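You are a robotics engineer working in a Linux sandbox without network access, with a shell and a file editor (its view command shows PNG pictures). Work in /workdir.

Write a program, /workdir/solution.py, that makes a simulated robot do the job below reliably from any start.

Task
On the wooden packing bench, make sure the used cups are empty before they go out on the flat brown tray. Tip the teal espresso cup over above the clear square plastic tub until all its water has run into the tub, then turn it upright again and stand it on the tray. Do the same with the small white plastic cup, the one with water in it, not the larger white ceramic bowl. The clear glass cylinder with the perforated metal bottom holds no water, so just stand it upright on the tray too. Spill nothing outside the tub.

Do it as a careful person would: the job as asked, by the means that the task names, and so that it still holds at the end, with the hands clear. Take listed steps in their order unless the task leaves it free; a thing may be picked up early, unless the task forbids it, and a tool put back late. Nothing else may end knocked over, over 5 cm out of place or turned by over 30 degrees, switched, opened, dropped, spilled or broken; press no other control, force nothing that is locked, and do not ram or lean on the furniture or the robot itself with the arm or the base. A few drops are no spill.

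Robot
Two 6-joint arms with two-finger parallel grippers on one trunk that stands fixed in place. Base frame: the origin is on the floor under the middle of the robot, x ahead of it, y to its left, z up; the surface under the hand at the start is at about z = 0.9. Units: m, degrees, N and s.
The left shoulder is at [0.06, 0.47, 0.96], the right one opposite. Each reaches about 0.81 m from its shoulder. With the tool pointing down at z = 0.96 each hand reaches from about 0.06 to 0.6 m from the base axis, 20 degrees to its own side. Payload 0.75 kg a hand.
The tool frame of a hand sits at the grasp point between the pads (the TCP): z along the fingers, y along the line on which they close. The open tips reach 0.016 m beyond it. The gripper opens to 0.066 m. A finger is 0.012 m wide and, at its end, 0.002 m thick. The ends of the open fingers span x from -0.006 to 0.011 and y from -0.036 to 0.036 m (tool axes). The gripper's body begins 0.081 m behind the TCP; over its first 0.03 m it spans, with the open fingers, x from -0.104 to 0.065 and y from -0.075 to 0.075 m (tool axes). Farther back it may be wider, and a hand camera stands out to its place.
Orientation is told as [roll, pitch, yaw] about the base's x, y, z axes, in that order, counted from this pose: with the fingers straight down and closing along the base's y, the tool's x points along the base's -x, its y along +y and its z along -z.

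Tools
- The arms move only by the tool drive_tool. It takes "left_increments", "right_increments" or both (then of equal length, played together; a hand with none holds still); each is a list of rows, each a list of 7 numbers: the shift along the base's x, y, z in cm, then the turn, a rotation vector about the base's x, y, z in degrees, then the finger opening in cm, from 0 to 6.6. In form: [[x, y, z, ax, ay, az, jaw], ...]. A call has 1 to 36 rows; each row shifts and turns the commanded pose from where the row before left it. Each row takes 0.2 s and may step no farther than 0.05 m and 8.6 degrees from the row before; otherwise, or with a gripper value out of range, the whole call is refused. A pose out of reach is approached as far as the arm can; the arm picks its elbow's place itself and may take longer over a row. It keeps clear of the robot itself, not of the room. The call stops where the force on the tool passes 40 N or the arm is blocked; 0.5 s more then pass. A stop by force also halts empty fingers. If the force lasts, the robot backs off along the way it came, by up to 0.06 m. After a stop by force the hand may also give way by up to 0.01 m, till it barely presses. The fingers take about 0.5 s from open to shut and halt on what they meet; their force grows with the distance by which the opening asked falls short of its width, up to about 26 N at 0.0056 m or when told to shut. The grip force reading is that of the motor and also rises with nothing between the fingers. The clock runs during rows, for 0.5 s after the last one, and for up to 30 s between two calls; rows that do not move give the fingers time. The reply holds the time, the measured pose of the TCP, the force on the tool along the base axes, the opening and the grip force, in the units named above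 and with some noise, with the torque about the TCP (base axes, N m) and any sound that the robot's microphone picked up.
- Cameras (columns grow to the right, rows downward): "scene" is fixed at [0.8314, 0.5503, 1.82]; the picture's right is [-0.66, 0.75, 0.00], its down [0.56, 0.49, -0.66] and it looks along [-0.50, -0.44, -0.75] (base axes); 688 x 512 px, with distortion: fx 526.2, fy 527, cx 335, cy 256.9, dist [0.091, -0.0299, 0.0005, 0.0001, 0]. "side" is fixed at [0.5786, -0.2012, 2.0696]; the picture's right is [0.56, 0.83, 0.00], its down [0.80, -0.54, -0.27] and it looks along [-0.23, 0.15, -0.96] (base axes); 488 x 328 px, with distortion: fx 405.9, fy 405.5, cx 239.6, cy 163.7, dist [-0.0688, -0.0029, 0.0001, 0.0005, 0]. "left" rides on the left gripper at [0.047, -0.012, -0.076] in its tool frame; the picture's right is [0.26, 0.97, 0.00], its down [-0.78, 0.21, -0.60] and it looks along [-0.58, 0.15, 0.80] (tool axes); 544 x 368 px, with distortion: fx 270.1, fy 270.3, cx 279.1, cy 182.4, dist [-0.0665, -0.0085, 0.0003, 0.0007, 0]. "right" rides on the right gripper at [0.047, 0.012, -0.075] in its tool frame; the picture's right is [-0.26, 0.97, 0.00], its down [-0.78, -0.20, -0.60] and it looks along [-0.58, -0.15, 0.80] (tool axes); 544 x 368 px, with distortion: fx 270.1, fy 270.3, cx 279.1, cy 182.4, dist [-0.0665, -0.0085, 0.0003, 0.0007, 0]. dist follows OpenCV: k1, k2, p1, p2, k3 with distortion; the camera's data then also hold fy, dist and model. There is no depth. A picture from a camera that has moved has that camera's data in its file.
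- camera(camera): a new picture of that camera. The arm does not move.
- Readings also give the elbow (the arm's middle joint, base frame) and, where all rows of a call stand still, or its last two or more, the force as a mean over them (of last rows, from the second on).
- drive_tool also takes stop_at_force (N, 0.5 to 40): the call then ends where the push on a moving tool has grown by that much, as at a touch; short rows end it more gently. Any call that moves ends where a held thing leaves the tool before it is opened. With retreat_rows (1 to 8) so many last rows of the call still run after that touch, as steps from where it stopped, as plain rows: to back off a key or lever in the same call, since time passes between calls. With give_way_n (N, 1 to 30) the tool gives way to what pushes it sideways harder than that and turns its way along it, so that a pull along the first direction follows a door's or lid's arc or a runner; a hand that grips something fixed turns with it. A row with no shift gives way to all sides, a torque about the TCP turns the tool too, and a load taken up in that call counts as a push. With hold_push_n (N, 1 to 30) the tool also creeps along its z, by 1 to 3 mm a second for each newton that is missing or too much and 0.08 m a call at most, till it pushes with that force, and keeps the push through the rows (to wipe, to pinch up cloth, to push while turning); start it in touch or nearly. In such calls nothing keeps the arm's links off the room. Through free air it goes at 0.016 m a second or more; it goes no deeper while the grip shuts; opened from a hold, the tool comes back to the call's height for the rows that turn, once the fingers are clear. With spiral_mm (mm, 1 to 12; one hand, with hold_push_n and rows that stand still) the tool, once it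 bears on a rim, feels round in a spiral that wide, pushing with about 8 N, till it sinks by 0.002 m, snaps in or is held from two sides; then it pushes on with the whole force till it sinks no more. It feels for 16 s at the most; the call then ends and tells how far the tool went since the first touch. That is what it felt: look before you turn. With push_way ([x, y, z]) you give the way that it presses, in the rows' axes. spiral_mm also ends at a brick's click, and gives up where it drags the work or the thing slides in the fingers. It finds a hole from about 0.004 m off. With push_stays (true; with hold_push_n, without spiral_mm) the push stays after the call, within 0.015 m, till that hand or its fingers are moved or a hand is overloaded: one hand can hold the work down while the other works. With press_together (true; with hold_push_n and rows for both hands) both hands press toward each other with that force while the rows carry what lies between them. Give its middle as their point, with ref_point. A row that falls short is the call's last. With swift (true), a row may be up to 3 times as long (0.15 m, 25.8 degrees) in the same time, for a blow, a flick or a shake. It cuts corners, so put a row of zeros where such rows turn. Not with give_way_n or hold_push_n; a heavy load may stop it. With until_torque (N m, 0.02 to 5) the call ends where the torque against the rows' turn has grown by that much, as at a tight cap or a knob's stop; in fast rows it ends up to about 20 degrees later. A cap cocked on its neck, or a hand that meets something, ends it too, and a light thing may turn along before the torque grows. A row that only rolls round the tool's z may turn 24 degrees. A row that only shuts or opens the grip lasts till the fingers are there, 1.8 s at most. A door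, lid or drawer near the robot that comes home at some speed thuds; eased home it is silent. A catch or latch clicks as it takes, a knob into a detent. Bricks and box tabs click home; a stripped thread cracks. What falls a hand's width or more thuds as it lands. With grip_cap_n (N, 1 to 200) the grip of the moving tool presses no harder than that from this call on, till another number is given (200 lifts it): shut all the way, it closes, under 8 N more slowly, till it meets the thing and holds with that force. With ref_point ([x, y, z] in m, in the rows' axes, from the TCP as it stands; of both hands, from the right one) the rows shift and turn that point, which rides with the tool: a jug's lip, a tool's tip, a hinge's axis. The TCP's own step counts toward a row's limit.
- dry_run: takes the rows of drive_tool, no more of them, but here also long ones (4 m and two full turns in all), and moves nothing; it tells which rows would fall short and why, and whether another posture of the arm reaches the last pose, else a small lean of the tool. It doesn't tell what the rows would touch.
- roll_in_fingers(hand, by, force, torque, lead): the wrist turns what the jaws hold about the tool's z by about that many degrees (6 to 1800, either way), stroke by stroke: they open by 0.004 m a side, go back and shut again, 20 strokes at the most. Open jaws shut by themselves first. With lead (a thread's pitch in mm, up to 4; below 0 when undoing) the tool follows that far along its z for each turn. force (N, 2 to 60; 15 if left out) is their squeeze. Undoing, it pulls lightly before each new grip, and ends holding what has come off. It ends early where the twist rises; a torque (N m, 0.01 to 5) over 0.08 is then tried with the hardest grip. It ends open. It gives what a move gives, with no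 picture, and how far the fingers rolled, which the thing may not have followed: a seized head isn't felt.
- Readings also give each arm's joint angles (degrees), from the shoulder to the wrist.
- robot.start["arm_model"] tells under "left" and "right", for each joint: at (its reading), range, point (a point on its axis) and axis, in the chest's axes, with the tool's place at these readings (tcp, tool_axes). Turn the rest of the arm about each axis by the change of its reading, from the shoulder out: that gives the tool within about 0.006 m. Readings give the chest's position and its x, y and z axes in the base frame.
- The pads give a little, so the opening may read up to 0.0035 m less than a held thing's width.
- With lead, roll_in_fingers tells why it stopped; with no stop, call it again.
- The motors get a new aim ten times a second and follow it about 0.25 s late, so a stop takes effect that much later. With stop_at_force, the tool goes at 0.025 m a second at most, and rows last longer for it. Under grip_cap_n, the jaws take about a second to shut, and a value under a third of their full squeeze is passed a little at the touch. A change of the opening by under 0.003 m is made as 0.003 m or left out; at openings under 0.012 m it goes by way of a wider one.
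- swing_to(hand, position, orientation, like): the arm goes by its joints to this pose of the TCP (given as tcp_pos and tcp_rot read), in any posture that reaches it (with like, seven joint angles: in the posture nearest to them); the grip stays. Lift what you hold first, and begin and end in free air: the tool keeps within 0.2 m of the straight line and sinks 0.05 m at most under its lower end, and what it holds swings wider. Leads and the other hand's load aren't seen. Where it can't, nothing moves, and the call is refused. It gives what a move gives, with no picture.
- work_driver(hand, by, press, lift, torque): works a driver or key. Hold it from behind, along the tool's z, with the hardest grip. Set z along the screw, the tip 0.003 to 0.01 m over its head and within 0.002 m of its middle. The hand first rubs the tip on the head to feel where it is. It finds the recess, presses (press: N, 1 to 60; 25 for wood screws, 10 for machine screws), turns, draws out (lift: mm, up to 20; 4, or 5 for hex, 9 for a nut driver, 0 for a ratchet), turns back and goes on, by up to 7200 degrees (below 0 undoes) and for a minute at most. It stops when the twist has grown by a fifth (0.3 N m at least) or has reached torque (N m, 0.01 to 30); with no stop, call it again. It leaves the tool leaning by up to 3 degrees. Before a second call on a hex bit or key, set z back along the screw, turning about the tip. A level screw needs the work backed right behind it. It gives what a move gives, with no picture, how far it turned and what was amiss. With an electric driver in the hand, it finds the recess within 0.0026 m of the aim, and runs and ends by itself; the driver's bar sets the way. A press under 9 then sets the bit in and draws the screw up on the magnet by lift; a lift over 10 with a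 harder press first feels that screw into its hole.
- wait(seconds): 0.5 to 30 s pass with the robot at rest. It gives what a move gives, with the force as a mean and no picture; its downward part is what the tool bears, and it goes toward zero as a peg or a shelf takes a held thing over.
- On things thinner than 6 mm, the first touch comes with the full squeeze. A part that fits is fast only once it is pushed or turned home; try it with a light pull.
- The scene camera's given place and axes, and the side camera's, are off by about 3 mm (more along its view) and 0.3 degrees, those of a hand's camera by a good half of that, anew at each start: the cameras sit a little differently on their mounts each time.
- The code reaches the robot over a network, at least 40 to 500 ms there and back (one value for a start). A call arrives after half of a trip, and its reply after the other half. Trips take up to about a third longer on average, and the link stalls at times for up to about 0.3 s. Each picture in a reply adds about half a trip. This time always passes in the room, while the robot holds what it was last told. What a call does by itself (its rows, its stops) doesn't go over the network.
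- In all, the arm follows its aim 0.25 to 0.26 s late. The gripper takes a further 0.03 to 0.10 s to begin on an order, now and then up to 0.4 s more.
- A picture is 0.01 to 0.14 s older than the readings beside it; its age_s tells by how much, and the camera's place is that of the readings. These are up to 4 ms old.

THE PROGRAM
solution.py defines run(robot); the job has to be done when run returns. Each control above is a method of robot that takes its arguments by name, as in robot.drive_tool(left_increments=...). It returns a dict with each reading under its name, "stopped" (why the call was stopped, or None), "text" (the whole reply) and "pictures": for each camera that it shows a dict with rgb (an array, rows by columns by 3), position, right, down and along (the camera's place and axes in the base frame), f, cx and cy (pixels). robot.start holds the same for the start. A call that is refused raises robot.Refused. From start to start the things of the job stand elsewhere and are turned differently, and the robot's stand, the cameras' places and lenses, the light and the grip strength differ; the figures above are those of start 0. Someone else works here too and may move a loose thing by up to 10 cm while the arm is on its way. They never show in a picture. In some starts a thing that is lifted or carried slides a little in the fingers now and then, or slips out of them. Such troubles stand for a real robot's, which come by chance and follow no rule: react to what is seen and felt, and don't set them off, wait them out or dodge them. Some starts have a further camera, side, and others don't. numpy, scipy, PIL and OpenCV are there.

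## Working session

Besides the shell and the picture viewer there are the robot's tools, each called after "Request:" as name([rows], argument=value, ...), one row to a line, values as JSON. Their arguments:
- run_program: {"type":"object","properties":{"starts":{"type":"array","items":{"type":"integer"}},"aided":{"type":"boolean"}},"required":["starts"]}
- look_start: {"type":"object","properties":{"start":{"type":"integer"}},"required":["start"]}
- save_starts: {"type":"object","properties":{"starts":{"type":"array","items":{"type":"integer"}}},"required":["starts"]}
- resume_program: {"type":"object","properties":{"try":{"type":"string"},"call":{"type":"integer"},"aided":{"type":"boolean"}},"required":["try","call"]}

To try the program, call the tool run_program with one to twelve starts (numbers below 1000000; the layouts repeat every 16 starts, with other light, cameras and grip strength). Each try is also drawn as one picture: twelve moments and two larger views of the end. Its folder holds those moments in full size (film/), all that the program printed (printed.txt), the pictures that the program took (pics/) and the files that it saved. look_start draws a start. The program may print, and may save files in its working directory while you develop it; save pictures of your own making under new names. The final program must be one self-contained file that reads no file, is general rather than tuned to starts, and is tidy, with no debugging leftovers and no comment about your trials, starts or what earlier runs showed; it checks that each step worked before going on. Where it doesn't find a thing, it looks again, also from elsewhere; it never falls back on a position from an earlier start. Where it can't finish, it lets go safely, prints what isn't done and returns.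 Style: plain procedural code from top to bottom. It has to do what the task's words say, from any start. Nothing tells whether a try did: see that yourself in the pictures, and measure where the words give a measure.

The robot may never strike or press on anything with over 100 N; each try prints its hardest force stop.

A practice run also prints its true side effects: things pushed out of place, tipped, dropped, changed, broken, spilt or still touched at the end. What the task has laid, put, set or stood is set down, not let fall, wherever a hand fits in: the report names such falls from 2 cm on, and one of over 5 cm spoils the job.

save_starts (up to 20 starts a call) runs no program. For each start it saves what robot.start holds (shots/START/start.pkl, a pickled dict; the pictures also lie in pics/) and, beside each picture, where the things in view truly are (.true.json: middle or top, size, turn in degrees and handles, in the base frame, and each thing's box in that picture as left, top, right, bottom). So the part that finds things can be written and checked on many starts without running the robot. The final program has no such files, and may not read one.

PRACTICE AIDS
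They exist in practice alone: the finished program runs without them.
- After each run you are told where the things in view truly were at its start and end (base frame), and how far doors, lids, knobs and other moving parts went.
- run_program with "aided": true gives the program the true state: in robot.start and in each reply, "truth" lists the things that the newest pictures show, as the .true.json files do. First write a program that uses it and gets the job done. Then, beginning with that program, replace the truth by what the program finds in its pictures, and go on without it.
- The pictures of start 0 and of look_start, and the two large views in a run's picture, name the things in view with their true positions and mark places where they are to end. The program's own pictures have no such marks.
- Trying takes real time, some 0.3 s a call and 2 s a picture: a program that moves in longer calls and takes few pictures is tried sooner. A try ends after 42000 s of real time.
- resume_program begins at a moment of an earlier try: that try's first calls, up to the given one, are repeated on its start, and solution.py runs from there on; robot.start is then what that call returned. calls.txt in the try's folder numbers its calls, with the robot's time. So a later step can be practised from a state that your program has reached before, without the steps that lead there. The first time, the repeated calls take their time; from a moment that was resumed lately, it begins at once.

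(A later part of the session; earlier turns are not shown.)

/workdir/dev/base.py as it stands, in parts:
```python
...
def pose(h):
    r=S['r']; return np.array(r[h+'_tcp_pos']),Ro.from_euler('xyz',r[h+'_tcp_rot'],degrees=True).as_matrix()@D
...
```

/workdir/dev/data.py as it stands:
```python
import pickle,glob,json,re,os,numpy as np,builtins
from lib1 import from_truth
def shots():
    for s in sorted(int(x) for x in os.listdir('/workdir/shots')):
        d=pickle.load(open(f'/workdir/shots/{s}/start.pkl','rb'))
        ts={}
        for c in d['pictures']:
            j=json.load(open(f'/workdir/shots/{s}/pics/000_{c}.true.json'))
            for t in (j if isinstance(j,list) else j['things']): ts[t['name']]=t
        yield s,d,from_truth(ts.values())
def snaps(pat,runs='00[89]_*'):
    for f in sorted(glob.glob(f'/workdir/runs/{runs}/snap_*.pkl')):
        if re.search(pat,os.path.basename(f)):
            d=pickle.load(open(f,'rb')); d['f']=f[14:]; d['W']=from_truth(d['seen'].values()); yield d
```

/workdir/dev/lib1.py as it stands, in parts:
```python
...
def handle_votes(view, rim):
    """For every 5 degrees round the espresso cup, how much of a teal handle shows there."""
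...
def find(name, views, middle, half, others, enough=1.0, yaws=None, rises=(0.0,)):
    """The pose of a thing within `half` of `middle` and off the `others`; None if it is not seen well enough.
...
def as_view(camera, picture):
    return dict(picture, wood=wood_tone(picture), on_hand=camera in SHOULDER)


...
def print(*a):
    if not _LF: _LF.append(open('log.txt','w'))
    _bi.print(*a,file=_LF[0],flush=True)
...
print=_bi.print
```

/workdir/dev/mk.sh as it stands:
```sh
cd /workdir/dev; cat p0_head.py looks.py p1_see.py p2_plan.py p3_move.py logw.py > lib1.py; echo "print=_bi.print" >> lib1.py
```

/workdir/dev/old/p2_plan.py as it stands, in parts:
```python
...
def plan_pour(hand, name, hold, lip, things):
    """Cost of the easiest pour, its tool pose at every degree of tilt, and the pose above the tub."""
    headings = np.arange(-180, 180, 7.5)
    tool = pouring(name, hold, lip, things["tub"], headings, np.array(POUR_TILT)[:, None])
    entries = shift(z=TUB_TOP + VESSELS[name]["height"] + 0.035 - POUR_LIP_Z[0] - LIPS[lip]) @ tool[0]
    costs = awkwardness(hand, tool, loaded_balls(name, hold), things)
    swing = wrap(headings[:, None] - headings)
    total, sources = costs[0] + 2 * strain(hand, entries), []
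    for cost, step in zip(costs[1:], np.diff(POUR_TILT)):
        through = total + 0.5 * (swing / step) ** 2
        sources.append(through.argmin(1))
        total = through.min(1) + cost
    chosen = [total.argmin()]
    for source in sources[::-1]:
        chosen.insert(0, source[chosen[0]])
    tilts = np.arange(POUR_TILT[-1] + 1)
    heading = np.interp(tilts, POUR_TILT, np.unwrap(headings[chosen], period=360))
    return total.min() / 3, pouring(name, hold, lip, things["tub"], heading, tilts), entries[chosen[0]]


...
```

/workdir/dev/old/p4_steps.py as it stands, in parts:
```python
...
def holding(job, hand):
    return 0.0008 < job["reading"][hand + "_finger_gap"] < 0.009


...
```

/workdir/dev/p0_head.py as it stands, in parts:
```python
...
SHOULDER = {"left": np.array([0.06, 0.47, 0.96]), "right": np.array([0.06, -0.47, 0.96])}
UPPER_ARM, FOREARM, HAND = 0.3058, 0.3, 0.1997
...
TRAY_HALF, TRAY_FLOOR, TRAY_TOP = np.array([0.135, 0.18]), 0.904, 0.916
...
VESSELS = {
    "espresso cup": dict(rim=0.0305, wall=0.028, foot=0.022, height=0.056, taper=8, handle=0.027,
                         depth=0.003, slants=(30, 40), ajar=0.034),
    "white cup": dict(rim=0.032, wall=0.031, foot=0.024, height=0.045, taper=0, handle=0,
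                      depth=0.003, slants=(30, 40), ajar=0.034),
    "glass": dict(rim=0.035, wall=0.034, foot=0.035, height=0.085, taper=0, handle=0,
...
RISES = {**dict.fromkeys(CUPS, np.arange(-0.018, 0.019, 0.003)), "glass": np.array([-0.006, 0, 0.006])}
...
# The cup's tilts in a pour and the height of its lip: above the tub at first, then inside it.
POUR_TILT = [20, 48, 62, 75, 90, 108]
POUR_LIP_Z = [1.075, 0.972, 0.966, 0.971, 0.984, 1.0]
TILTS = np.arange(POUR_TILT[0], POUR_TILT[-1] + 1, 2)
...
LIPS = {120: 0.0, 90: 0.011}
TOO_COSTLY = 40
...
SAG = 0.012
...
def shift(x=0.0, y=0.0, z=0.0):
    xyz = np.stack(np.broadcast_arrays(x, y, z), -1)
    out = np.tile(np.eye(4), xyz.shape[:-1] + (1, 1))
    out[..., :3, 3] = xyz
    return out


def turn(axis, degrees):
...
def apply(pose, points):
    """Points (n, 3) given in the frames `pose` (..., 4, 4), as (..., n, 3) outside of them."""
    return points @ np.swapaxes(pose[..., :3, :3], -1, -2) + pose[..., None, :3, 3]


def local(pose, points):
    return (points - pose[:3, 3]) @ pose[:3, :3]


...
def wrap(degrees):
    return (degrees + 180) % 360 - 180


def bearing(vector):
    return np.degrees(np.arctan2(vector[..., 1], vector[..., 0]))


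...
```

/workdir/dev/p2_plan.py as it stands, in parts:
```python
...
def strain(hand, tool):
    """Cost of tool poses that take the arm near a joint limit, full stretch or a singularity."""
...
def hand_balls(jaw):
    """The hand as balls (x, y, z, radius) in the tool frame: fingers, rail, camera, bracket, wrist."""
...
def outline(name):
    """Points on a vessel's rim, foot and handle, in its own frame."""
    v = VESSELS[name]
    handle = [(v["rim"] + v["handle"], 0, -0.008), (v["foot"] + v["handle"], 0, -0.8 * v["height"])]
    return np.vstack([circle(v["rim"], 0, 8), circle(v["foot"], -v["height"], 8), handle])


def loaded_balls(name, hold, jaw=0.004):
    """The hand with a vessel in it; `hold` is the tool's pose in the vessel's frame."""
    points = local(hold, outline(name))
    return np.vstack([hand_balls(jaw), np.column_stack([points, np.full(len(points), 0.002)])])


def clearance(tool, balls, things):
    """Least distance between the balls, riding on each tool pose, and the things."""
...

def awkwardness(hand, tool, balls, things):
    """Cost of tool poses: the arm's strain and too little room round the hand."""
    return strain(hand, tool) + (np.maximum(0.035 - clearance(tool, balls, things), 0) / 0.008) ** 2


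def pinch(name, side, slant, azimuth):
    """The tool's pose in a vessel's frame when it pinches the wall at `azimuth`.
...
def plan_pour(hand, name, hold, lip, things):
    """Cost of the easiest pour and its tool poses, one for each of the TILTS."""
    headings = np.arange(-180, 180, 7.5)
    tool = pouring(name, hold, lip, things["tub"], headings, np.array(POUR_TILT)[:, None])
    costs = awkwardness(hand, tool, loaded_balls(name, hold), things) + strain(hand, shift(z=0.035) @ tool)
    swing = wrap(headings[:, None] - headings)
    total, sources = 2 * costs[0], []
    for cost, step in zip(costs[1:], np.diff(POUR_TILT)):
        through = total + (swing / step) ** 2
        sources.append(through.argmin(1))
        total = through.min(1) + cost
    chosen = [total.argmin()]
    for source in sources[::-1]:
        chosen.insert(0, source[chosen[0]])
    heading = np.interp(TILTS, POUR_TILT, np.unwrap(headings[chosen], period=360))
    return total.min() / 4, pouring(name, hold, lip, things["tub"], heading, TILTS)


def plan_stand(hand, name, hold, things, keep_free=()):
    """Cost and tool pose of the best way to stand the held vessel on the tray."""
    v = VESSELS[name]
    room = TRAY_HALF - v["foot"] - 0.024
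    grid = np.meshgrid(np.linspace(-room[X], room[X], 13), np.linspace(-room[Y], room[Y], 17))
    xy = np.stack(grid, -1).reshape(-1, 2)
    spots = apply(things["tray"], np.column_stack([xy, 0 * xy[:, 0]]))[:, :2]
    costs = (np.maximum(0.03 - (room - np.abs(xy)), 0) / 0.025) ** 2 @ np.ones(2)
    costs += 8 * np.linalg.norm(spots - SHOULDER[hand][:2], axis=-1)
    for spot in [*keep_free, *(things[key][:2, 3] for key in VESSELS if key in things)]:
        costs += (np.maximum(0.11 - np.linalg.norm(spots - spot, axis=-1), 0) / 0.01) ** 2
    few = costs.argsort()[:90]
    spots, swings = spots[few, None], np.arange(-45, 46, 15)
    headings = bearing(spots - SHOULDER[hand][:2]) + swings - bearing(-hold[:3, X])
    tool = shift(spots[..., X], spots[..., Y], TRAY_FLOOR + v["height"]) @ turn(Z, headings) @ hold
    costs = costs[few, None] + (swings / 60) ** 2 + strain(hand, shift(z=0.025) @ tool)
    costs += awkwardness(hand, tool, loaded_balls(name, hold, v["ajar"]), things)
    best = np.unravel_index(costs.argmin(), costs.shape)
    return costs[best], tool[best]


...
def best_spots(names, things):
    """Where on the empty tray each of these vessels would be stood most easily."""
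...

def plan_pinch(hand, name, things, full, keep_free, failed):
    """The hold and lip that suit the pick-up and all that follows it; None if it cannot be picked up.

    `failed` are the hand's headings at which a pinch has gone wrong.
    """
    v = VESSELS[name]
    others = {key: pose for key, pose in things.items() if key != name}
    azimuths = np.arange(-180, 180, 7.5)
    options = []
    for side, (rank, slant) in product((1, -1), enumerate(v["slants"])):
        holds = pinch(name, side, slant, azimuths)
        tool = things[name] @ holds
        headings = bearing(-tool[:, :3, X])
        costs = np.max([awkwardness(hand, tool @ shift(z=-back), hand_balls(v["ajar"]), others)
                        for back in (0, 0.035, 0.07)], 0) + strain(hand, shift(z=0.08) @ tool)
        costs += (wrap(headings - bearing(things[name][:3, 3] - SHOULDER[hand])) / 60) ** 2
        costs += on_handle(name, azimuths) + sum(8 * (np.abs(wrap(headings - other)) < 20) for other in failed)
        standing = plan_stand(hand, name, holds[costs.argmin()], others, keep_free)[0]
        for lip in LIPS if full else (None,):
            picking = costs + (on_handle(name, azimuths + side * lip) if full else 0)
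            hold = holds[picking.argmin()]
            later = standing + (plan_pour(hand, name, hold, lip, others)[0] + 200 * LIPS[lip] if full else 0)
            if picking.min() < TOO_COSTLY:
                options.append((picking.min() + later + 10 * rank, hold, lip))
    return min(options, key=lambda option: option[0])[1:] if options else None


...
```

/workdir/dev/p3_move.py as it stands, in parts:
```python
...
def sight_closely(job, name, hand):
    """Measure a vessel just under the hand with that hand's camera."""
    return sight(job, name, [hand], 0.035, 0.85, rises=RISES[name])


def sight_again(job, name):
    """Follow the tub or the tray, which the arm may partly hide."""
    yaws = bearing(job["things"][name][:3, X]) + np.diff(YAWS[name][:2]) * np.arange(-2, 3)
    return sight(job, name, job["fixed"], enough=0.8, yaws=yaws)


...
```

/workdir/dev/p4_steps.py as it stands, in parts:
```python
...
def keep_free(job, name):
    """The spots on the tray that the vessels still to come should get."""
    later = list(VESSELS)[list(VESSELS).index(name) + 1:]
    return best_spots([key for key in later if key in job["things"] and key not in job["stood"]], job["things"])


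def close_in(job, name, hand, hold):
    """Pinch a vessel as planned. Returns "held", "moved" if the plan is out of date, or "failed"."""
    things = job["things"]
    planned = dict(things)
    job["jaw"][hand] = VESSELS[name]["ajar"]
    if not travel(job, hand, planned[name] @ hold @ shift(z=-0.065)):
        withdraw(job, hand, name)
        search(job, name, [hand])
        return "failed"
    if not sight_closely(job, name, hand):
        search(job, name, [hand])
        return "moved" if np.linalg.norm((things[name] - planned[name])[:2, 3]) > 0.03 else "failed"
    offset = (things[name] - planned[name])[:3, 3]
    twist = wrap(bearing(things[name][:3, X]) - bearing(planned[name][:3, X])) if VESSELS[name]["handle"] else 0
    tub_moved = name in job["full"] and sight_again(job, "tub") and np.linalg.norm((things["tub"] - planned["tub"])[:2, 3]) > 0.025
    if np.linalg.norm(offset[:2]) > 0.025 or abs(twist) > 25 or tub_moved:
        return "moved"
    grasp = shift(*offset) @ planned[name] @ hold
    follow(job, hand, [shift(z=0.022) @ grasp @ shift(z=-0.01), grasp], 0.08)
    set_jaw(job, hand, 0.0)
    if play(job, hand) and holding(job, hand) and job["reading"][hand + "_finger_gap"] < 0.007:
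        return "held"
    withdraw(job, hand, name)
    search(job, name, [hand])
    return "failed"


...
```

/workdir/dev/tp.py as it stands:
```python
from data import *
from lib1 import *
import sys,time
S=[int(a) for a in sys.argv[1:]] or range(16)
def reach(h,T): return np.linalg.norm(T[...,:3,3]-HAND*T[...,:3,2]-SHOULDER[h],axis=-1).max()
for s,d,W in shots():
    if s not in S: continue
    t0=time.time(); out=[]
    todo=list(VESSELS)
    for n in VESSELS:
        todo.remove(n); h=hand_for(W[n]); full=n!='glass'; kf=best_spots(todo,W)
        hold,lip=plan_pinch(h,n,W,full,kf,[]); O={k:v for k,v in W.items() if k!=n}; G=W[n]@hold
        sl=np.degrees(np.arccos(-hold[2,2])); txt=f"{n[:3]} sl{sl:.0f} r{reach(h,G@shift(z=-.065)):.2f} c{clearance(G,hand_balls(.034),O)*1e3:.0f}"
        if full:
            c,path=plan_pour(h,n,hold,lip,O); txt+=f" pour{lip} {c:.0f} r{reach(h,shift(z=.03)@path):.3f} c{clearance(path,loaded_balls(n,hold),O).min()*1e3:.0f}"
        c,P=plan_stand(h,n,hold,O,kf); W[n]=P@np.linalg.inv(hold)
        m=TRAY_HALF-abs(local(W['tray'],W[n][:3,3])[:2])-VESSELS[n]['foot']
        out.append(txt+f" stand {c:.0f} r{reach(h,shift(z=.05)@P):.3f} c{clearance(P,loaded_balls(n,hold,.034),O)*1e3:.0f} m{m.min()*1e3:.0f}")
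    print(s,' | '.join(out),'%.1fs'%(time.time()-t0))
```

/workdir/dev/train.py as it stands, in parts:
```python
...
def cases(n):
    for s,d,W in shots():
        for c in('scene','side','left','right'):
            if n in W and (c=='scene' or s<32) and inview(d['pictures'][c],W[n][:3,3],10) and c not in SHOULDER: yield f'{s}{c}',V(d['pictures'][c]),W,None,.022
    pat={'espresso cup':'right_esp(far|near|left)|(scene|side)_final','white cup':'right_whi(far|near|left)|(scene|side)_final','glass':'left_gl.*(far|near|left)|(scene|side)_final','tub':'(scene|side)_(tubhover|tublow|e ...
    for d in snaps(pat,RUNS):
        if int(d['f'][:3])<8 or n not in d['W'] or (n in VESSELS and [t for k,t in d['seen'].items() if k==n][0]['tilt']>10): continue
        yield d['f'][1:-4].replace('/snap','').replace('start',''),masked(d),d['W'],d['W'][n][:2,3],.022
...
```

```bash
cd /workdir/dev && python3 - <<'E'
s=open('p0_head.py').read()
s=s.replace('''POUR_TILT = [20, 48, 62, 75, 90, 108]
POUR_LIP_Z = [1.075, 0.972, 0.966, 0.971, 0.984, 1.0]''','''POUR_TILT = [0, 30, 48, 62, 75, 90, 108]
POUR_LIP_Z = [1.078, 0.99, 0.972, 0.966, 0.971, 0.984, 1.0]''')
open('p0_head.py','w').write(s)
s=open('p2_plan.py').read()
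s=s.replace('''    costs = awkwardness(hand, tool, loaded_balls(name, hold), things) + strain(hand, shift(z=0.035) @ tool)
''','''    costs = crowding(tool, loaded_balls(name, hold), things) + strain(hand, shift(z=2 * SAG) @ tool)
''').replace('total, sources = 2 * costs[0], []','total, sources = costs[0], []').replace('total.min() / 4','total.min() / 3')
s=s.replace('''def awkwardness(hand, tool, balls, things):
    """Cost of tool poses: the arm's strain and too little room round the hand."""
    return strain(hand, tool) + (np.maximum''','''def crowding(tool, balls, things):
    """Cost of too little room round the hand."""
    return (np.maximum''')
s=s.replace('''    costs = costs[few, None] + (swings / 60) ** 2 + strain(hand, shift(z=0.025) @ tool)
    costs += awkwardness(hand, tool, loaded_balls(name, hold, v["ajar"]), things)''','''    costs = costs[few, None] + (swings / 60) ** 2 + 1.5 * strain(hand, shift(z=0.025) @ tool)
    costs += crowding(tool, loaded_balls(name, hold, v["ajar"]), things)''')
s=s.replace('''        costs = np.max([awkwardness(hand, tool @ shift(z=-back), hand_balls(v["ajar"]), others)
                        for back in (0, 0.035, 0.07)], 0) + strain(hand, shift(z=0.08) @ tool)''','''        approach = tool @ shift(z=[[0], [-0.035], [-0.07]])
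        costs = (crowding(approach, hand_balls(v["ajar"]), others) + strain(hand, approach)).max(0)
        costs += strain(hand, shift(z=0.08) @ tool)''')
open('p2_plan.py','w').write(s)
E
sh mk.sh; python3 tp.py; python3 - <<'E'
from data import *
from lib1 import *
for s,d,W in shots():
    if s not in (7,23,39,55,3,0): continue
    print(s,{k:(v[:2,3].round(3),round(bearing(v[:3,0]))) for k,v in W.items()})
    n='espresso cup'; O={k:v for k,v in W.items() if k!=n}; kf=best_spots(['white cup','glass'],W)
    for side in (1,-1):
        for sl in (30,35,40,45):
            hold=pinch(n,side,sl,180); c,P=plan_stand('right',n,hold,O,kf); c0,_=plan_stand('right',n,hold,O,[])
            print('  ',side,sl,'%.0f %.0f'%(c,c0),(P@np.linalg.inv(hold))[:2,3].round(3),round(bearing(-P[:3,0])),'clr %.0f'%(1e3*clearance(P,loaded_balls(n,hold,.034),O)),'r %.3f'%np.linalg.norm(P[:3,3]+[0,0,.035]-HAND*P[:3,2]-SHOULDER['right']),[round(plan_pour('right',n,hold,l,O)[0]) for l in LIPS])
E
```

```text
0 esp sl31 r0.46 c35 pour90 5 r0.585 c24 stand 10 r0.577 c30 m41 | whi sl30 r0.33 c86 pour120 4 r0.587 c25 stand 5 r0.536 c34 m38 | gla sl10 r0.42 c342 stand 3 r0.410 c110 m49 0.3s
1 esp sl31 r0.42 c35 pour90 5 r0.565 c19 stand 6 r0.538 c42 m41 | whi sl30 r0.40 c34 pour120 3 r0.575 c25 stand 5 r0.470 c34 m38 | gla sl10 r0.46 c333 stand 5 r0.537 c137 m39 0.3s
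2 esp sl31 r0.36 c89 pour120 2 r0.530 c26 stand 5 r0.524 c48 m54 | whi sl30 r0.38 c38 pour120 1 r0.539 c25 stand 4 r0.462 c36 m53 | gla sl10 r0.52 c265 stand 4 r0.523 c103 m49 0.2s
3 esp sl31 r0.53 c37 pour120 4 r0.569 c24 stand 10 r0.582 c33 m41 | whi sl30 r0.44 c76 pour120 2 r0.557 c25 stand 5 r0.522 c34 m38 | gla sl10 r0.42 c297 stand 4 r0.524 c96 m49 0.2s
4 esp sl31 r0.32 c94 pour120 7 r0.592 c24 stand 6 r0.538 c51 m41 | whi sl30 r0.44 c88 pour120 3 r0.576 c25 stand 5 r0.473 c33 m38 | gla sl10 r0.51 c308 stand 5 r0.537 c138 m39 0.2s
5 esp sl31 r0.31 c82 pour120 4 r0.577 c26 stand 5 r0.535 c39 m68 | whi sl30 r0.39 c36 pour120 1 r0.531 c25 stand 4 r0.447 c37 m38 | gla sl10 r0.41 c285 stand 4 r0.523 c93 m49 0.2s
6 esp sl31 r0.27 c81 pour120 3 r0.542 c26 stand 4 r0.496 c52 m57 | whi sl30 r0.32 c37 pour120 1 r0.507 c25 stand 4 r0.454 c40 m53 | gla sl10 r0.35 c333 stand 4 r0.496 c90 m49 0.2s
7 esp sl41 r0.50 c47 pour120 7 r0.585 c24 stand 51 r0.592 c-5 m24 | whi sl30 r0.42 c42 pour120 8 r0.597 c25 stand 11 r0.578 c33 m24 | gla sl10 r0.41 c242 stand 3 r0.422 c122 m49 0.2s
8 esp sl31 r0.29 c33 pour120 3 r0.545 c25 stand 5 r0.529 c38 m57 | whi sl30 r0.27 c34 pour120 1 r0.530 c25 stand 4 r0.492 c36 m53 | gla sl10 r0.37 c324 stand 3 r0.464 c88 m49 0.2s
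9 esp sl31 r0.31 c112 pour120 2 r0.542 c27 stand 8 r0.562 c38 m41 | whi sl30 r0.44 c33 pour120 1 r0.528 c25 stand 5 r0.522 c37 m38 | gla sl10 r0.49 c326 stand 4 r0.524 c96 m49 0.2s
10 esp sl31 r0.42 c38 pour120 1 r0.509 c26 stand 5 r0.525 c34 m54 | whi sl30 r0.36 c45 pour120 1 r0.503 c25 stand 4 r0.426 c35 m53 | gla sl10 r0.50 c288 stand 4 r0.521 c121 m49 0.2s
11 esp sl31 r0.44 c43 pour90 5 r0.578 c23 stand 11 r0.577 c29 m24 | whi sl30 r0.35 c37 pour120 3 r0.580 c25 stand 5 r0.536 c36 m38 | gla sl10 r0.35 c296 stand 3 r0.410 c110 m49 0.2s
12 esp sl31 r0.28 c129 pour120 3 r0.543 c26 stand 5 r0.529 c38 m57 | whi sl30 r0.33 c34 pour120 1 r0.530 c25 stand 4 r0.492 c43 m53 | gla sl10 r0.38 c245 stand 3 r0.464 c88 m49 0.2s
13 esp sl31 r0.31 c92 pour120 4 r0.547 c22 stand 6 r0.545 c38 m69 | whi sl30 r0.43 c50 pour120 1 r0.532 c25 stand 4 r0.453 c39 m53 | gla sl10 r0.49 c207 stand 6 r0.555 c97 m37 0.2s
14 esp sl31 r0.33 c55 pour120 3 r0.539 c25 stand 5 r0.527 c68 m57 | whi sl30 r0.38 c38 pour120 1 r0.505 c25 stand 4 r0.479 c41 m53 | gla sl10 r0.45 c248 stand 4 r0.523 c88 m49 0.2s
15 esp sl31 r0.36 c63 pour120 4 r0.572 c24 stand 12 r0.581 c51 m24 | whi sl30 r0.42 c37 pour120 2 r0.558 c25 stand 7 r0.549 c39 m24 | gla sl10 r0.38 c255 stand 3 r0.410 c123 m49 0.2s
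0 {'espresso cup': (array([ 0.283, -0.267]), 96), 'tub': (array([ 0.463, -0.11 ]), 90), 'tray': (array([0.38, 0.17]), 0), 'white cup': (array([ 0.402, -0.35 ]), -29), 'glass': (array([0.41, 0.53]), 100)}
   1 30 22 5 [0.424 0.07 ] 26 clr 11 r 0.578 [19, 5]
   1 35 12 5 [0.291 0.153] 40 clr 101 r 0.576 [11, 4]
   1 40 10 5 [0.291 0.153] 40 clr 100 r 0.561 [7, 4]
   1 45 8 5 [0.306 0.153] 38 clr 89 r 0.552 [6, 5]
   -1 30 10 5 [0.424 0.053] 70 clr 30 r 0.571 [18, 5]
   -1 35 8 5 [0.424 0.053] 70 clr 28 r 0.555 [11, 5]
   -1 40 7 5 [0.424 0.07 ] 71 clr 32 r 0.552 [7, 5]
   -1 45 7 5 [0.424 0.086] 72 clr 38 r 0.550 [6, 5]
3 {'espresso cup': (array([ 0.435, -0.416]), 72), 'tub': (array([ 0.49, -0.2 ]), 90), 'tray': (array([0.48, 0.07]), 0), 'white cup': (array([ 0.577, -0.453]), 19), 'glass': (array([0.419, 0.402]), 69)}
   1 30 17 5 [ 0.524 -0.03 ] 13 clr 12 r 0.567 [6, 4]
   1 35 16 5 [0.51 0.02] 17 clr 22 r 0.576 [5, 3]
   1 40 11 5 [0.51  0.037] 18 clr 32 r 0.573 [4, 3]
   1 45 9 5 [0.51  0.037] 18 clr 28 r 0.558 [4, 3]
   -1 30 10 5 [ 0.524 -0.047] 42 clr 33 r 0.576 [5, 5]
   -1 35 8 5 [ 0.524 -0.047] 42 clr 30 r 0.560 [4, 4]
   -1 40 7 5 [ 0.524 -0.014] 59 clr 36 r 0.552 [3, 4]
   -1 45 6 5 [ 0.524 -0.014] 59 clr 32 r 0.537 [3, 4]
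7 {'espresso cup': (array([ 0.33 , -0.271]), -20), 'tub': (array([ 0.439, -0.067]), 88), 'tray': (array([0.43, 0.22]), 0), 'white cup': (array([ 0.487, -0.229]), 68), 'glass': (array([0.409, 0.46 ]), -154)}
   1 30 133 15 [0.46  0.086] 24 clr -11 r 0.610 [30, 6]
   1 35 84 13 [0.46  0.086] 9 clr -5 r 0.599 [18, 6]
   1 40 51 12 [0.46  0.086] 9 clr -5 r 0.587 [10, 6]
   1 45 38 11 [0.46  0.086] 9 clr -5 r 0.574 [7, 6]
   -1 30 135 10 [0.46  0.086] 84 clr -12 r 0.610 [31, 6]
   -1 35 89 8 [0.46  0.086] 69 clr -9 r 0.600 [19, 5]
   -1 40 54 7 [0.46  0.086] 69 clr -11 r 0.584 [10, 5]
   -1 45 29 7 [0.46  0.086] 54 clr 12 r 0.584 [8, 6]
23 {'espresso cup': (array([ 0.33 , -0.271]), -20), 'tub': (array([ 0.439, -0.067]), 88), 'tray': (array([0.43, 0.22]), 0), 'white cup': (array([ 0.487, -0.229]), 68), 'glass': (array([0.409, 0.46 ]), -154)}
   1 30 133 15 [0.46  0.086] 24 clr -11 r 0.610 [30, 6]
   1 35 84 13 [0.46  0.086] 9 clr -5 r 0.599 [18, 6]
   1 40 51 12 [0.46  0.086] 9 clr -5 r 0.587 [10, 6]
   1 45 38 11 [0.46  0.086] 9 clr -5 r 0.574 [7, 6]
   -1 30 135 10 [0.46  0.086] 84 clr -12 r 0.610 [31, 6]
   -1 35 89 8 [0.46  0.086] 69 clr -9 r 0.600 [19, 5]
   -1 40 54 7 [0.46  0.086] 69 clr -11 r 0.584 [10, 5]
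   -1 45 29 7 [0.46  0.086] 54 clr 12 r 0.584 [8, 6]
39 {'espresso cup': (array([ 0.33 , -0.271]), -20), 'tub': (array([ 0.439, -0.067]), 88), 'tray': (array([0.43, 0.22]), 0), 'white cup': (array([ 0.487, -0.229]), 68), 'glass': (array([0.409, 0.46 ]), -154)}
   1 30 133 15 [0.46  0.086] 24 clr -11 r 0.610 [30, 6]
   1 35 84 13 [0.46  0.086] 9 clr -5 r 0.599 [18, 6]
   1 40 51 12 [0.46  0.086] 9 clr -5 r 0.587 [10, 6]
   1 45 38 11 [0.46  0.086] 9 clr -5 r 0.574 [7, 6]
   -1 30 135 10 [0.46  0.086] 84 clr -12 r 0.610 [31, 6]
   -1 35 89 8 [0.46  0.086] 69 clr -9 r 0.600 [19, 5]
   -1 40 54 7 [0.46  0.086] 69 clr -11 r 0.584 [10, 5]
   -1 45 29 7 [0.46  0.086] 54 clr 12 r 0.584 [8, 6]
55 {'espresso cup': (array([ 0.33 , -0.271]), -20), 'tub': (array([ 0.439, -0.067]), 88), 'tray': (array([0.43, 0.22]), 0), 'white cup': (array([ 0.487, -0.229]), 68), 'glass': (array([0.409, 0.46 ]), -154)}
   1 30 133 15 [0.46  0.086] 24 clr -11 r 0.610 [30, 6]
   1 35 84 13 [0.46  0.086] 9 clr -5 r 0.599 [18, 6]
   1 40 51 12 [0.46  0.086] 9 clr -5 r 0.587 [10, 6]
   1 45 38 11 [0.46  0.086] 9 clr -5 r 0.574 [7, 6]
   -1 30 135 10 [0.46  0.086] 84 clr -12 r 0.610 [31, 6]
   -1 35 89 8 [0.46  0.086] 69 clr -9 r 0.600 [19, 5]
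   -1 40 54 7 [0.46  0.086] 69 clr -11 r 0.584 [10, 5]
   -1 45 29 7 [0.46  0.086] 54 clr 12 r 0.584 [8, 6]
```

```bash
cd /workdir/dev && python3 - <<'E'
s=open('p0_head.py').read()
s=s.replace('slants=(30, 40)','slants=(30, 37, 44)')
open('p0_head.py','w').write(s)
s=open('p2_plan.py').read()
a=s.index('def plan_stand'); b=s.index('def plan_pinch')
s=s[:a]+'''def tray_room(name):
    """How far from the tray's middle a vessel may be stood."""
    return TRAY_HALF - VESSELS[name]["foot"] - 0.024


def hand_for(pose):
    return min(SHOULDER, key=lambda hand: np.linalg.norm(pose[:3, 3] - SHOULDER[hand]))


def nearest_spot(name, things):
    """The place on the tray that the hand for this vessel reaches most easily."""
    shoulder = local(things["tray"], SHOULDER[hand_for(things[name])])
    return (things["tray"] @ shift(*np.clip(shoulder[:2], -tray_room(name), tray_room(name))))[:2, 3]


def plan_stand(hand, name, hold, things, keep_free):
    """Cost and tool pose of the best way to stand the held vessel on the tray, off the spots `keep_free`."""
    v, room = VESSELS[name], tray_room(name)
    grid = np.meshgrid(np.linspace(-room[X], room[X], 15), np.linspace(-room[Y], room[Y], 19))
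    xy = np.stack(grid, -1).reshape(-1, 2)
    spots = (things["tray"] @ shift(*xy.T))[:, :2, 3]
    costs = (np.maximum(0.03 - (room - np.abs(xy)), 0) / 0.025) ** 2 @ np.ones(2)
    costs += 8 * np.linalg.norm(spots - SHOULDER[hand][:2], axis=-1)
    for spot in [*keep_free, *(things[key][:2, 3] for key in VESSELS if key in things)]:
        costs += 100 * (np.linalg.norm(spots - spot, axis=-1) < 0.075)
    few = costs.argsort()[:90]
    spots, swings = spots[few, None], np.arange(-45, 46, 15)
    headings = bearing(spots - SHOULDER[hand][:2]) + swings - bearing(-hold[:3, X])
    vessel = shift(spots[..., X], spots[..., Y], TRAY_FLOOR + v["height"]) @ turn(Z, headings)
    tool = vessel @ hold
    costs = costs[few, None] + (swings / 60) ** 2 + 1.5 * strain(hand, shift(z=0.025) @ tool)
    costs += crowding(tool, loaded_balls(name, hold, v["ajar"]), things)
    for spot in keep_free:
        distance = np.linalg.norm(apply(vessel, np.array([[0, 0, 0], [v["handle"], 0, 0]]))[..., :2] - spot, axis=-1)
        costs += (np.maximum(0.16 - distance.min(-1), 0) / 0.045) ** 4
    best = np.unravel_index(costs.argmin(), costs.shape)
    return costs[best], tool[best]


'''+s[b:]
s=s.replace('''    v = VESSELS[name]
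    return (turn(Z, azimuth) @ shift(v["wall"], 0, -v["depth"])''','''    v = VESSELS[name]
    depth = v["depth"] - 0.0002 * (slant - v["slants"][0])
    return (turn(Z, azimuth) @ shift(v["wall"], 0, -depth)''')
s=s.replace('''        standing = plan_stand(hand, name, holds[costs.argmin()], others, keep_free)[0]
''','')
s=s.replace('''            later = standing + (plan_pour(hand, name, hold, lip, others)[0] + 200 * LIPS[lip] if full else 0)
            if picking.min() < TOO_COSTLY:
                options.append((picking.min() + later + 10 * rank, hold, lip))
''','''            cost = picking.min() + 8 * rank
            if picking.min() < TOO_COSTLY and all(cost < option[0] for option in options):
                cost += plan_stand(hand, name, hold, others, keep_free)[0]
                cost += plan_pour(hand, name, hold, lip, others)[0] + 200 * LIPS[lip] if full else 0
                options.append((cost, hold, lip))
''').replace('for side, (rank, slant) in product((1, -1), enumerate(v["slants"])):','for (rank, slant), side in product(enumerate(v["slants"]), (1, -1)):')
open('p2_plan.py','w').write(s)
s=open('p4_steps.py').read()
s=s.replace('''    return best_spots([key for key in later if key in job["things"] and key not in job["stood"]], job["things"])''','''    return [nearest_spot(key, job["things"]) for key in later if key in job["things"] and key not in job["stood"]]''').replace('"_finger_gap"] < 0.007','"_finger_gap"] < 0.009')
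open('p4_steps.py','w').write(s)
s=open('tp.py').read().replace('best_spots(todo,W)','[nearest_spot(k,W) for k in todo]').replace('reach(h,shift(z=.03)@path)','reach(h,shift(z=.012)@path)').replace('shift(z=.05)@P','shift(z=.035)@P')
open('tp.py','w').write(s)
E
sh mk.sh; python3 tp.py
```

```text
0 esp sl31 r0.27 c67 pour90 5 r0.568 c24 stand 13 r0.568 c28 m69 | whi sl30 r0.32 c148 pour120 4 r0.578 c25 stand 13 r0.522 c14 m24 | gla sl10 r0.42 c295 stand 3 r0.403 c94 m51 0.4s
1 esp sl31 r0.42 c35 pour90 5 r0.555 c19 stand 5 r0.530 c37 m54 | whi sl30 r0.40 c34 pour120 3 r0.566 c25 stand 5 r0.460 c36 m36 | gla sl10 r0.46 c337 stand 4 r0.534 c129 m46 0.2s
2 esp sl31 r0.36 c89 pour120 2 r0.520 c26 stand 5 r0.523 c52 m54 | whi sl30 r0.38 c38 pour120 1 r0.529 c25 stand 4 r0.449 c33 m49 | gla sl10 r0.52 c271 stand 4 r0.518 c109 m51 0.2s
3 esp sl31 r0.33 c99 pour90 4 r0.549 c24 stand 9 r0.551 c47 m49 | whi sl30 r0.44 c76 pour120 2 r0.548 c25 stand 7 r0.490 c26 m36 | gla sl10 r0.43 c282 stand 4 r0.520 c33 m51 0.2s
4 esp sl31 r0.32 c120 pour90 4 r0.567 c27 stand 6 r0.536 c120 m49 | whi sl30 r0.44 c88 pour120 3 r0.567 c25 stand 5 r0.458 c39 m39 | gla sl10 r0.51 c207 stand 5 r0.534 c34 m37 0.2s
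5 esp sl31 r0.31 c82 pour120 4 r0.568 c26 stand 5 r0.528 c72 m113 | whi sl30 r0.39 c36 pour120 1 r0.525 c25 stand 4 r0.428 c32 m39 | gla sl10 r0.41 c241 stand 4 r0.518 c40 m51 0.2s
6 esp sl31 r0.27 c81 pour120 3 r0.531 c26 stand 4 r0.491 c50 m54 | whi sl30 r0.32 c37 pour120 1 r0.496 c25 stand 4 r0.418 c43 m49 | gla sl10 r0.35 c367 stand 4 r0.490 c126 m51 0.2s
7 esp sl45 r0.25 c128 pour90 6 r0.571 c23 stand 21 r0.574 c27 m54 | whi sl37 r0.39 c55 pour120 3 r0.569 c30 stand 18 r0.574 c14 m24 | gla sl10 r0.41 c218 stand 3 r0.417 c100 m51 0.3s
8 esp sl31 r0.29 c33 pour120 3 r0.535 c25 stand 5 r0.525 c35 m54 | whi sl30 r0.27 c34 pour120 1 r0.519 c25 stand 4 r0.468 c36 m49 | gla sl10 r0.37 c358 stand 3 r0.458 c123 m51 0.2s
9 esp sl31 r0.31 c42 pour120 2 r0.537 c27 stand 8 r0.551 c57 m39 | whi sl30 r0.44 c33 pour120 1 r0.518 c25 stand 5 r0.529 c37 m49 | gla sl10 r0.49 c316 stand 4 r0.520 c90 m51 0.2s
10 esp sl31 r0.42 c38 pour120 1 r0.498 c26 stand 5 r0.528 c44 m49 | whi sl30 r0.36 c45 pour120 1 r0.492 c25 stand 4 r0.420 c38 m49 | gla sl10 r0.50 c279 stand 4 r0.515 c126 m51 0.1s
11 esp sl31 r0.27 c119 pour90 5 r0.560 c23 stand 15 r0.574 c29 m84 | whi sl30 r0.35 c68 pour120 3 r0.572 c25 stand 17 r0.512 c10 m24 | gla sl10 r0.35 c253 stand 3 r0.403 c75 m51 0.2s
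12 esp sl31 r0.28 c129 pour120 3 r0.532 c26 stand 5 r0.525 c35 m54 | whi sl30 r0.33 c34 pour120 1 r0.519 c25 stand 4 r0.468 c38 m49 | gla sl10 r0.38 c278 stand 3 r0.458 c123 m51 0.1s
13 esp sl31 r0.31 c92 pour120 4 r0.538 c22 stand 5 r0.525 c44 m113 | whi sl30 r0.43 c50 pour120 1 r0.526 c25 stand 4 r0.445 c32 m39 | gla sl10 r0.49 c182 stand 6 r0.546 c59 m35 0.1s
14 esp sl31 r0.33 c55 pour120 3 r0.529 c25 stand 5 r0.523 c65 m54 | whi sl30 r0.38 c38 pour120 1 r0.494 c25 stand 4 r0.444 c42 m49 | gla sl10 r0.45 c281 stand 4 r0.518 c123 m51 0.1s
15 esp sl38 r0.34 c63 pour120 2 r0.544 c26 stand 11 r0.571 c58 m39 | whi sl30 r0.42 c37 pour120 2 r0.548 c25 stand 7 r0.547 c30 m36 | gla sl10 r0.38 c257 stand 3 r0.404 c127 m51 0.2s
```

```bash
cd /workdir/dev && sed -i 's|(np.maximum(0.16 - distance.min(-1), 0) / 0.045) \*\* 4|(np.maximum(0.14 - distance.min(-1), 0) / 0.027) ** 4|' p2_plan.py && sh mk.sh; python3 tp.py | cut -c1-200; cat > tk.py <<'E'
# tracking checks on old snapshots: tub at hover/near, tray above, close looks
from train import *
import collections
def job_for(ds,W):
    return dict(views={d['cam']:as_view(d['cam'],d['pic']) for d in ds},things={k:v.copy() for k,v in W.items()},fixed=[d['cam'] for d in ds if d['cam'] not in SHOULDER],stood=[])
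what=sys.argv[1]
if what in('tub','tray'):
  for pat in ({'tub':('tubhover|entry','whifar|espfar'),'tray':('above',)}[what]):
    for cam in('scene','side'):
        E=[];miss=[];t=time.time();N=0
        for d in snaps(f'_{cam}_.*({pat})','0[01][39]_*'):
            W=d['W']; j=job_for([d],W); N+=1
            if not sight_again(j,what): miss.append(d['f'][:-4]); continue
            e=(j['things'][what]-W[what])[:2,3]*1e3; E.append(e)
            if np.linalg.norm(e)>20: print('   ',d['f'],e.round())
        E=np.array(E); print(what,pat,cam,N,'miss',len(miss),'mean',E.mean(0).round(1),'err',np.percentile(np.linalg.norm(E,axis=1),[50,90,100]).round(),'%.2fs'%((time.time()-t)/N),miss[:6])
else:
  for n,pat in(('espresso cup','right_esp'),('white cup','right_whi'),('glass','left_gl[a-z]*')):
    for st in('far','near','left'):
        E=[];miss=[];N=0;A=[];t=time.time()
        for d in snaps(pat+st,'0[01][239]_*'):
            W=d['W']; j=job_for([d],W)
            if np.linalg.norm(W[n][:2,3]-d['r'][d['cam']+'_tcp_pos'][:2])>.085: continue
            N+=1
            if not sight_closely(j,n,d['cam']): miss.append(d['f'][:-4]); continue
            E.append((j['things'][n]-W[n])[:3,3]*1e3); A.append(abs(wrap(bearing(j['things'][n][:3,0])-bearing(W[n][:3,0]))))
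            if n[0]=='e' and A[-1]>20: print('   handle',d['f'],round(A[-1]))
        if N: E=np.array(E); print(n,st,N,'miss',len(miss),'sd',E.std(0).round(1),'max',abs(E).max(0).round(),'%.2fs'%((time.time()-t)/N),miss[:6])
E
python3 tk.py tub & python3 tk.py tray; wait; python3 tk.py close
```

```text
0 esp sl31 r0.46 c35 pour90 5 r0.576 c24 stand 11 r0.566 c33 m39 | whi sl30 r0.33 c86 pour120 4 r0.578 c25 stand 6 r0.539 c35 m36 | gla sl10 r0.42 c333 stand 3 r0.403 c102 m51 0.4s
1 esp sl31 r0.42 c35 pour90 5 r0.555 c19 stand 5 r0.530 c37 m54 | whi sl30 r0.40 c34 pour120 3 r0.566 c25 stand 5 r0.460 c36 m36 | gla sl10 r0.46 c337 stand 4 r0.534 c129 m46 0.2s
2 esp sl31 r0.36 c89 pour120 2 r0.520 c26 stand 5 r0.515 c55 m54 | whi sl30 r0.38 c38 pour120 1 r0.529 c25 stand 4 r0.441 c32 m49 | gla sl10 r0.52 c273 stand 4 r0.518 c123 m51 0.2s
3 esp sl31 r0.33 c92 pour120 6 r0.588 c24 stand 8 r0.556 c63 m37 | whi sl30 r0.44 c76 pour120 2 r0.548 c25 stand 6 r0.490 c29 m36 | gla sl10 r0.43 c272 stand 4 r0.527 c34 m51 0.2s
4 esp sl31 r0.32 c120 pour90 4 r0.567 c27 stand 6 r0.536 c120 m49 | whi sl30 r0.44 c88 pour120 3 r0.567 c25 stand 5 r0.458 c39 m39 | gla sl10 r0.51 c207 stand 5 r0.534 c34 m37 0.2s
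5 esp sl31 r0.31 c82 pour120 4 r0.568 c26 stand 5 r0.525 c101 m62 | whi sl30 r0.39 c36 pour120 1 r0.525 c25 stand 5 r0.508 c37 m53 | gla sl10 r0.41 c283 stand 4 r0.531 c33 m51 0.2s
6 esp sl31 r0.27 c81 pour120 3 r0.531 c26 stand 4 r0.483 c49 m54 | whi sl30 r0.32 c37 pour120 1 r0.496 c25 stand 4 r0.441 c34 m49 | gla sl10 r0.35 c353 stand 4 r0.490 c112 m51 0.2s
7 esp sl45 r0.25 c128 pour90 6 r0.571 c23 stand 28 r0.581 c22 m54 | whi sl37 r0.39 c55 pour120 3 r0.569 c30 stand 12 r0.566 c25 m24 | gla sl10 r0.41 c223 stand 3 r0.417 c113 m51 0.3s
8 esp sl31 r0.29 c33 pour120 3 r0.535 c25 stand 5 r0.525 c35 m54 | whi sl30 r0.27 c34 pour120 1 r0.519 c25 stand 4 r0.468 c36 m49 | gla sl10 r0.37 c358 stand 3 r0.458 c123 m51 0.2s
9 esp sl31 r0.31 c42 pour120 2 r0.537 c27 stand 7 r0.551 c57 m39 | whi sl30 r0.44 c33 pour120 1 r0.518 c25 stand 5 r0.529 c37 m49 | gla sl10 r0.49 c316 stand 4 r0.520 c90 m51 0.2s
10 esp sl31 r0.42 c38 pour120 1 r0.498 c26 stand 5 r0.519 c41 m62 | whi sl30 r0.36 c45 pour120 1 r0.492 c25 stand 4 r0.432 c32 m49 | gla sl10 r0.50 c280 stand 4 r0.515 c121 m51 0.2s
11 esp sl31 r0.44 c43 pour90 5 r0.569 c23 stand 13 r0.578 c30 m54 | whi sl30 r0.35 c37 pour120 3 r0.571 c25 stand 6 r0.526 c29 m36 | gla sl10 r0.35 c300 stand 3 r0.403 c116 m51 0.3s
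12 esp sl31 r0.28 c129 pour120 3 r0.532 c26 stand 5 r0.517 c34 m54 | whi sl30 r0.33 c34 pour120 1 r0.519 c25 stand 4 r0.467 c37 m49 | gla sl10 r0.38 c265 stand 3 r0.458 c109 m51 0.2s
13 esp sl31 r0.31 c92 pour120 4 r0.538 c22 stand 5 r0.524 c66 m75 | whi sl30 r0.43 c50 pour120 1 r0.526 c25 stand 5 r0.424 c33 m36 | gla sl10 r0.49 c164 stand 6 r0.546 c40 m35 0.2s
14 esp sl31 r0.33 c55 pour120 3 r0.529 c25 stand 5 r0.515 c65 m54 | whi sl30 r0.38 c38 pour120 1 r0.494 c25 stand 4 r0.454 c35 m49 | gla sl10 r0.45 c268 stand 4 r0.518 c109 m51 0.2s
15 esp sl38 r0.34 c63 pour120 2 r0.544 c26 stand 11 r0.571 c58 m39 | whi sl30 r0.42 c37 pour120 2 r0.548 c25 stand 7 r0.547 c30 m36 | gla sl10 r0.38 c257 stand 3 r0.404 c127 m51 0.3s
    009_start15/snap_025_scene_above.pkl [20. -5.]
    009_start23/snap_055_scene_gabove.pkl [  5. -20.]
    009_start8/snap_025_scene_above.pkl [20.  0.]
    009_start8/snap_055_scene_gabove.pkl [20.  5.]
    013_start23/snap_132_scene_traabove.pkl [ 10. -20.]
tray above scene 45 miss 0 mean [ 9.3 -1.4] err [11. 19. 22.] 0.02s []
tray above side 34 miss 0 mean [ 2.8 -0.4] err [ 5.  6. 16.] 0.02s []
tub tubhover|entry scene 26 miss 14 mean [ 1.5 -1.3] err [4. 9. 9.] 0.04s ['013_start0/snap_066_scene_tubhover', '013_start1/snap_016_scene_tubhover', '013_start1/snap_057_scene_tubhover', '013_start10/snap_016_scene_tubhover', '013_start10/snap_057_scene_tubhover', '013_start12/snap_016_scene_tubhover']
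tub tubhover|entry side 26 miss 14 mean [-1.3  0.3] err [3. 4. 6.] 0.04s ['013_start0/snap_067_side_tubhover', '013_start1/snap_017_side_tubhover', '013_start1/snap_058_side_tubhover', '013_start10/snap_017_side_tubhover', '013_start10/snap_058_side_tubhover', '013_start12/snap_017_side_tubhover']
tub whifar|espfar scene 48 miss 0 mean [ 1.8 -1.6] err [4. 9. 9.] 0.05s []
tub whifar|espfar side 24 miss 0 mean [-1.2  0.8] err [2. 4. 4.] 0.04s []
   handle 013_start0/snap_002_right_espfar.pkl 169
espresso cup far 20 miss 0 sd [4.6 5.1 7.4] max [ 8. 13. 15.] 0.06s []
   handle 013_start0/snap_006_right_espnear.pkl 138
   handle 013_start0/snap_016_right_espnear.pkl 133
   handle 013_start0/snap_026_right_espnear.pkl 151
   handle 013_start0/snap_036_right_espnear.pkl 151
   handle 013_start0/snap_046_right_espnear.pkl 157
espresso cup near 24 miss 0 sd [3.9 4.2 5.3] max [ 8. 10. 12.] 0.05s []
   handle 013_start10/snap_039_right_espleft.pkl 55
   handle 013_start3/snap_039_right_espleft.pkl 60
   handle 013_start9/snap_039_right_espleft.pkl 78
espresso cup left 7 miss 0 sd [3.6 6.3 6. ] max [ 8. 13. 10.] 0.06s []
white cup far 24 miss 0 sd [3.8 3.7 7.6] max [10.  8. 18.] 0.05s []
white cup near 24 miss 0 sd [3.8 4.5 6.4] max [12.  8. 18.] 0.05s []
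white cup left 7 miss 0 sd [4.9 4.8 4.9] max [13. 10. 16.] 0.05s []
glass far 10 miss 0 sd [4.  3.6 4.8] max [13. 13.  6.] 0.02s []
glass near 9 miss 0 sd [5.7 5.5 1.9] max [13. 18.  6.] 0.02s []
glass left 8 miss 0 sd [5.  8.9 2.6] max [13. 15. 10.] 0.02s []
```

```bash
cd /workdir/dev && python3 - <<'E'
s=open('tk.py').read()
s=s.replace("W=d['W']; j=job_for([d],W); N+=1","W=d['W']; j=job_for([d],{k:v for k,v in W.items() if v[2,3]<.995}); N+=1")
open('tk.py','w').write(s)
E
python3 tk.py tub; cat > hv.py <<'E'
from train import *
n='espresso cup'
def rep(tag,vs,W,rises=(0,),half=.035):
    vv=0
    for v in vs:
        F=find(n,[v],W[n][:2,3],(half,half),{},.7,None,rises)
        if F is not None: vv=vv+handle_votes(v,F[:3,3])
    if np.isscalar(vv): return
    g=ndimage.gaussian_filter1d(vv,1,mode='wrap'); e=abs(wrap(5*g.argmax()-bearing(W[n][:3,0])))
    return (round(float(g.max()),1),int(e),tag)
for st in('far','near','left'):
    R=[rep(d['f'][:3]+d['f'][9:11],[as_view('right',d['pic'])],d['W'],RISES[n]) for d in snaps('right_esp'+st,'0[01][239]_*')]
    print(st,sorted(r[:2] for r in R if r))
for cams in(['scene'],['scene','side'],['scene','right']):
    R=[rep(s,[as_view(c,d['pictures'][c]) for c in cams],W) for s,d,W in shots()]
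    print(cams,sorted(r[:2] for r in R if r)[:25],[r for r in R if r and r[1]>20])
E
python3 hv.py
```

```text
tub tubhover|entry scene 26 miss 0 mean [ 1.8 -0.9] err [4. 9. 9.] 0.04s []
tub tubhover|entry side 26 miss 0 mean [-1.4  1.4] err [3. 5. 7.] 0.04s []
tub whifar|espfar scene 48 miss 0 mean [ 1.8 -1.6] err [4. 9. 9.] 0.05s []
tub whifar|espfar side 24 miss 0 mean [-1.2  0.8] err [2. 4. 4.] 0.04s []
far [(-0.0, 2), (0.0, 6), (-0.0, 7), (0.0, 15), (0.0, 168), (0.0, 169), (0.0, 170), (0.0, 177), (0.2, 1), (0.2, 1), (0.5, 1), (0.5, 7), (1.0, 0), (1.6, 0), (1.8, 0), (2.0, 1), (2.1, 1), (2.1, 2), (2.2, 2), (2.3, 1), (2.4, 0), (2.6, 6), (3.6, 1), (3.6, 5)]
near [(0.0, 20), (0.0, 133), (0.0, 138), (0.0, 151), (0.0, 151), (0.0, 157), (0.1, 1), (0.1, 1), (0.3, 2), (0.4, 3), (0.5, 1), (0.6, 3), (0.7, 5), (1.3, 0), (1.3, 0), (1.3, 0), (1.7, 1), (2.0, 4), (2.0, 6), (2.4, 2), (2.4, 2), (2.6, 4), (2.6, 6), (3.7, 5)]
left [(0.0, 55), (0.0, 60), (0.0, 78), (1.1, 17), (1.2, 4), (1.8, 8), (3.4, 2)]
['scene'] [(0.0, 2), (0.0, 4), (0.0, 4), (0.0, 18), (0.1, 0), (0.1, 2), (0.1, 3), (0.2, 2), (0.5, 1), (0.5, 3), (0.7, 166), (1.2, 1), (1.3, 2), (1.4, 0), (1.4, 2), (1.5, 0), (1.8, 5), (1.9, 0), (1.9, 2), (2.0, 1), (2.0, 1), (2.0, 5), (2.1, 0), (2.1, 1), (2.1, 1)] [(0.7, 166, 21)]
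['scene', 'side'] [(0.6, 1), (0.9, 1), (1.0, 0), (1.1, 3), (1.5, 3), (1.7, 1), (2.1, 0), (2.1, 0), (2.2, 2), (2.3, 2), (2.3, 3), (2.5, 2), (2.5, 2), (2.7, 1), (2.7, 1), (2.7, 1), (2.7, 2), (2.9, 0), (2.9, 1), (3.0, 2), (3.2, 2), (3.3, 4), (3.4, 1), (3.5, 0), (3.5, 0)] []
['scene', 'right'] [(0.0, 4), (0.2, 13), (0.3, 2), (1.4, 2), (1.7, 1), (1.9, 5), (2.0, 2), (2.0, 2), (2.1, 1), (2.1, 4), (2.3, 1), (2.5, 3), (2.8, 3), (3.0, 0), (3.1, 0), (3.2, 2), (3.3, 1), (3.4, 0), (3.5, 1), (3.5, 4), (3.6, 0), (3.7, 0), (3.7, 0), (3.8, 4), (3.9, 1)] []
```

```bash
cd /workdir/dev && cat ty.py
```

```text
from train import *
import lib1
S=[(as_view('scene',d['pictures']['scene']),W) for s,d,W in shots()]+[(as_view('side',d['pictures']['side']),W) for s,d,W in shots() if s<20]+[(as_view(d['cam'],d['pic']),d['W']) for d in snaps('(scene|side)_(traabove|final)','013*')]
def test(h,half,w):
    LOOKS['tray']=[(h,TRAY_HALF+half,.02,w)]; E=[]
    for v,W in S:
        g=mkgrid(W['tray'][:2,3],.28,.33,.005); sc=match('tray',[v],g,bearing(W['tray'][:3,0])+np.array([0.]),[0])[0,0,0]; d=np.linalg.norm(g-W['tray'][:2,3],axis=-1); sc[d>.12]=-9
        i=np.unravel_index(sc.argmax(),sc.shape); E.append([*(g[i]-W['tray'][:2,3])*1e3,sc[i],sc[d>.035].max()])
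    E=np.array(E); print(h,half,w,'mean',E[:56,:2].mean(0).round(1),'max',abs(E[:,:2]).max(0).round(),'p90',np.percentile(np.hypot(*E[:,:2].T),90).round(),'pos',np.percentile(E[:,2],[0,5,50]).round(2),'neg',np.percentile(E[:,3],[50,100]).round(2),'margin',(E[:,2]-E[:,3]).min().round(2))

A={"brown within": 1, "wood within": -1, "wood round": .5,"brown round": -1, "wood in": -1}
B={"brown within": 1, "wood within": -1, "wood on": -.5, "wood round": .7,"brown round": -1, "wood in": -1,"brown in":.3,"line on":.5}
C={"brown within": 1, "wood within": -1.5, "wood round": 1,"brown round": -1, "wood in": -1,"line on":1}
D={"brown within": 1, "wood within": -1, "wood on": -.5, "wood round": 1,"brown round": -1.5, "wood in": -1,"brown on":.3}
for w in (A,B,C,D):
    for half in (0,-.004): test(.012,half,w)
```

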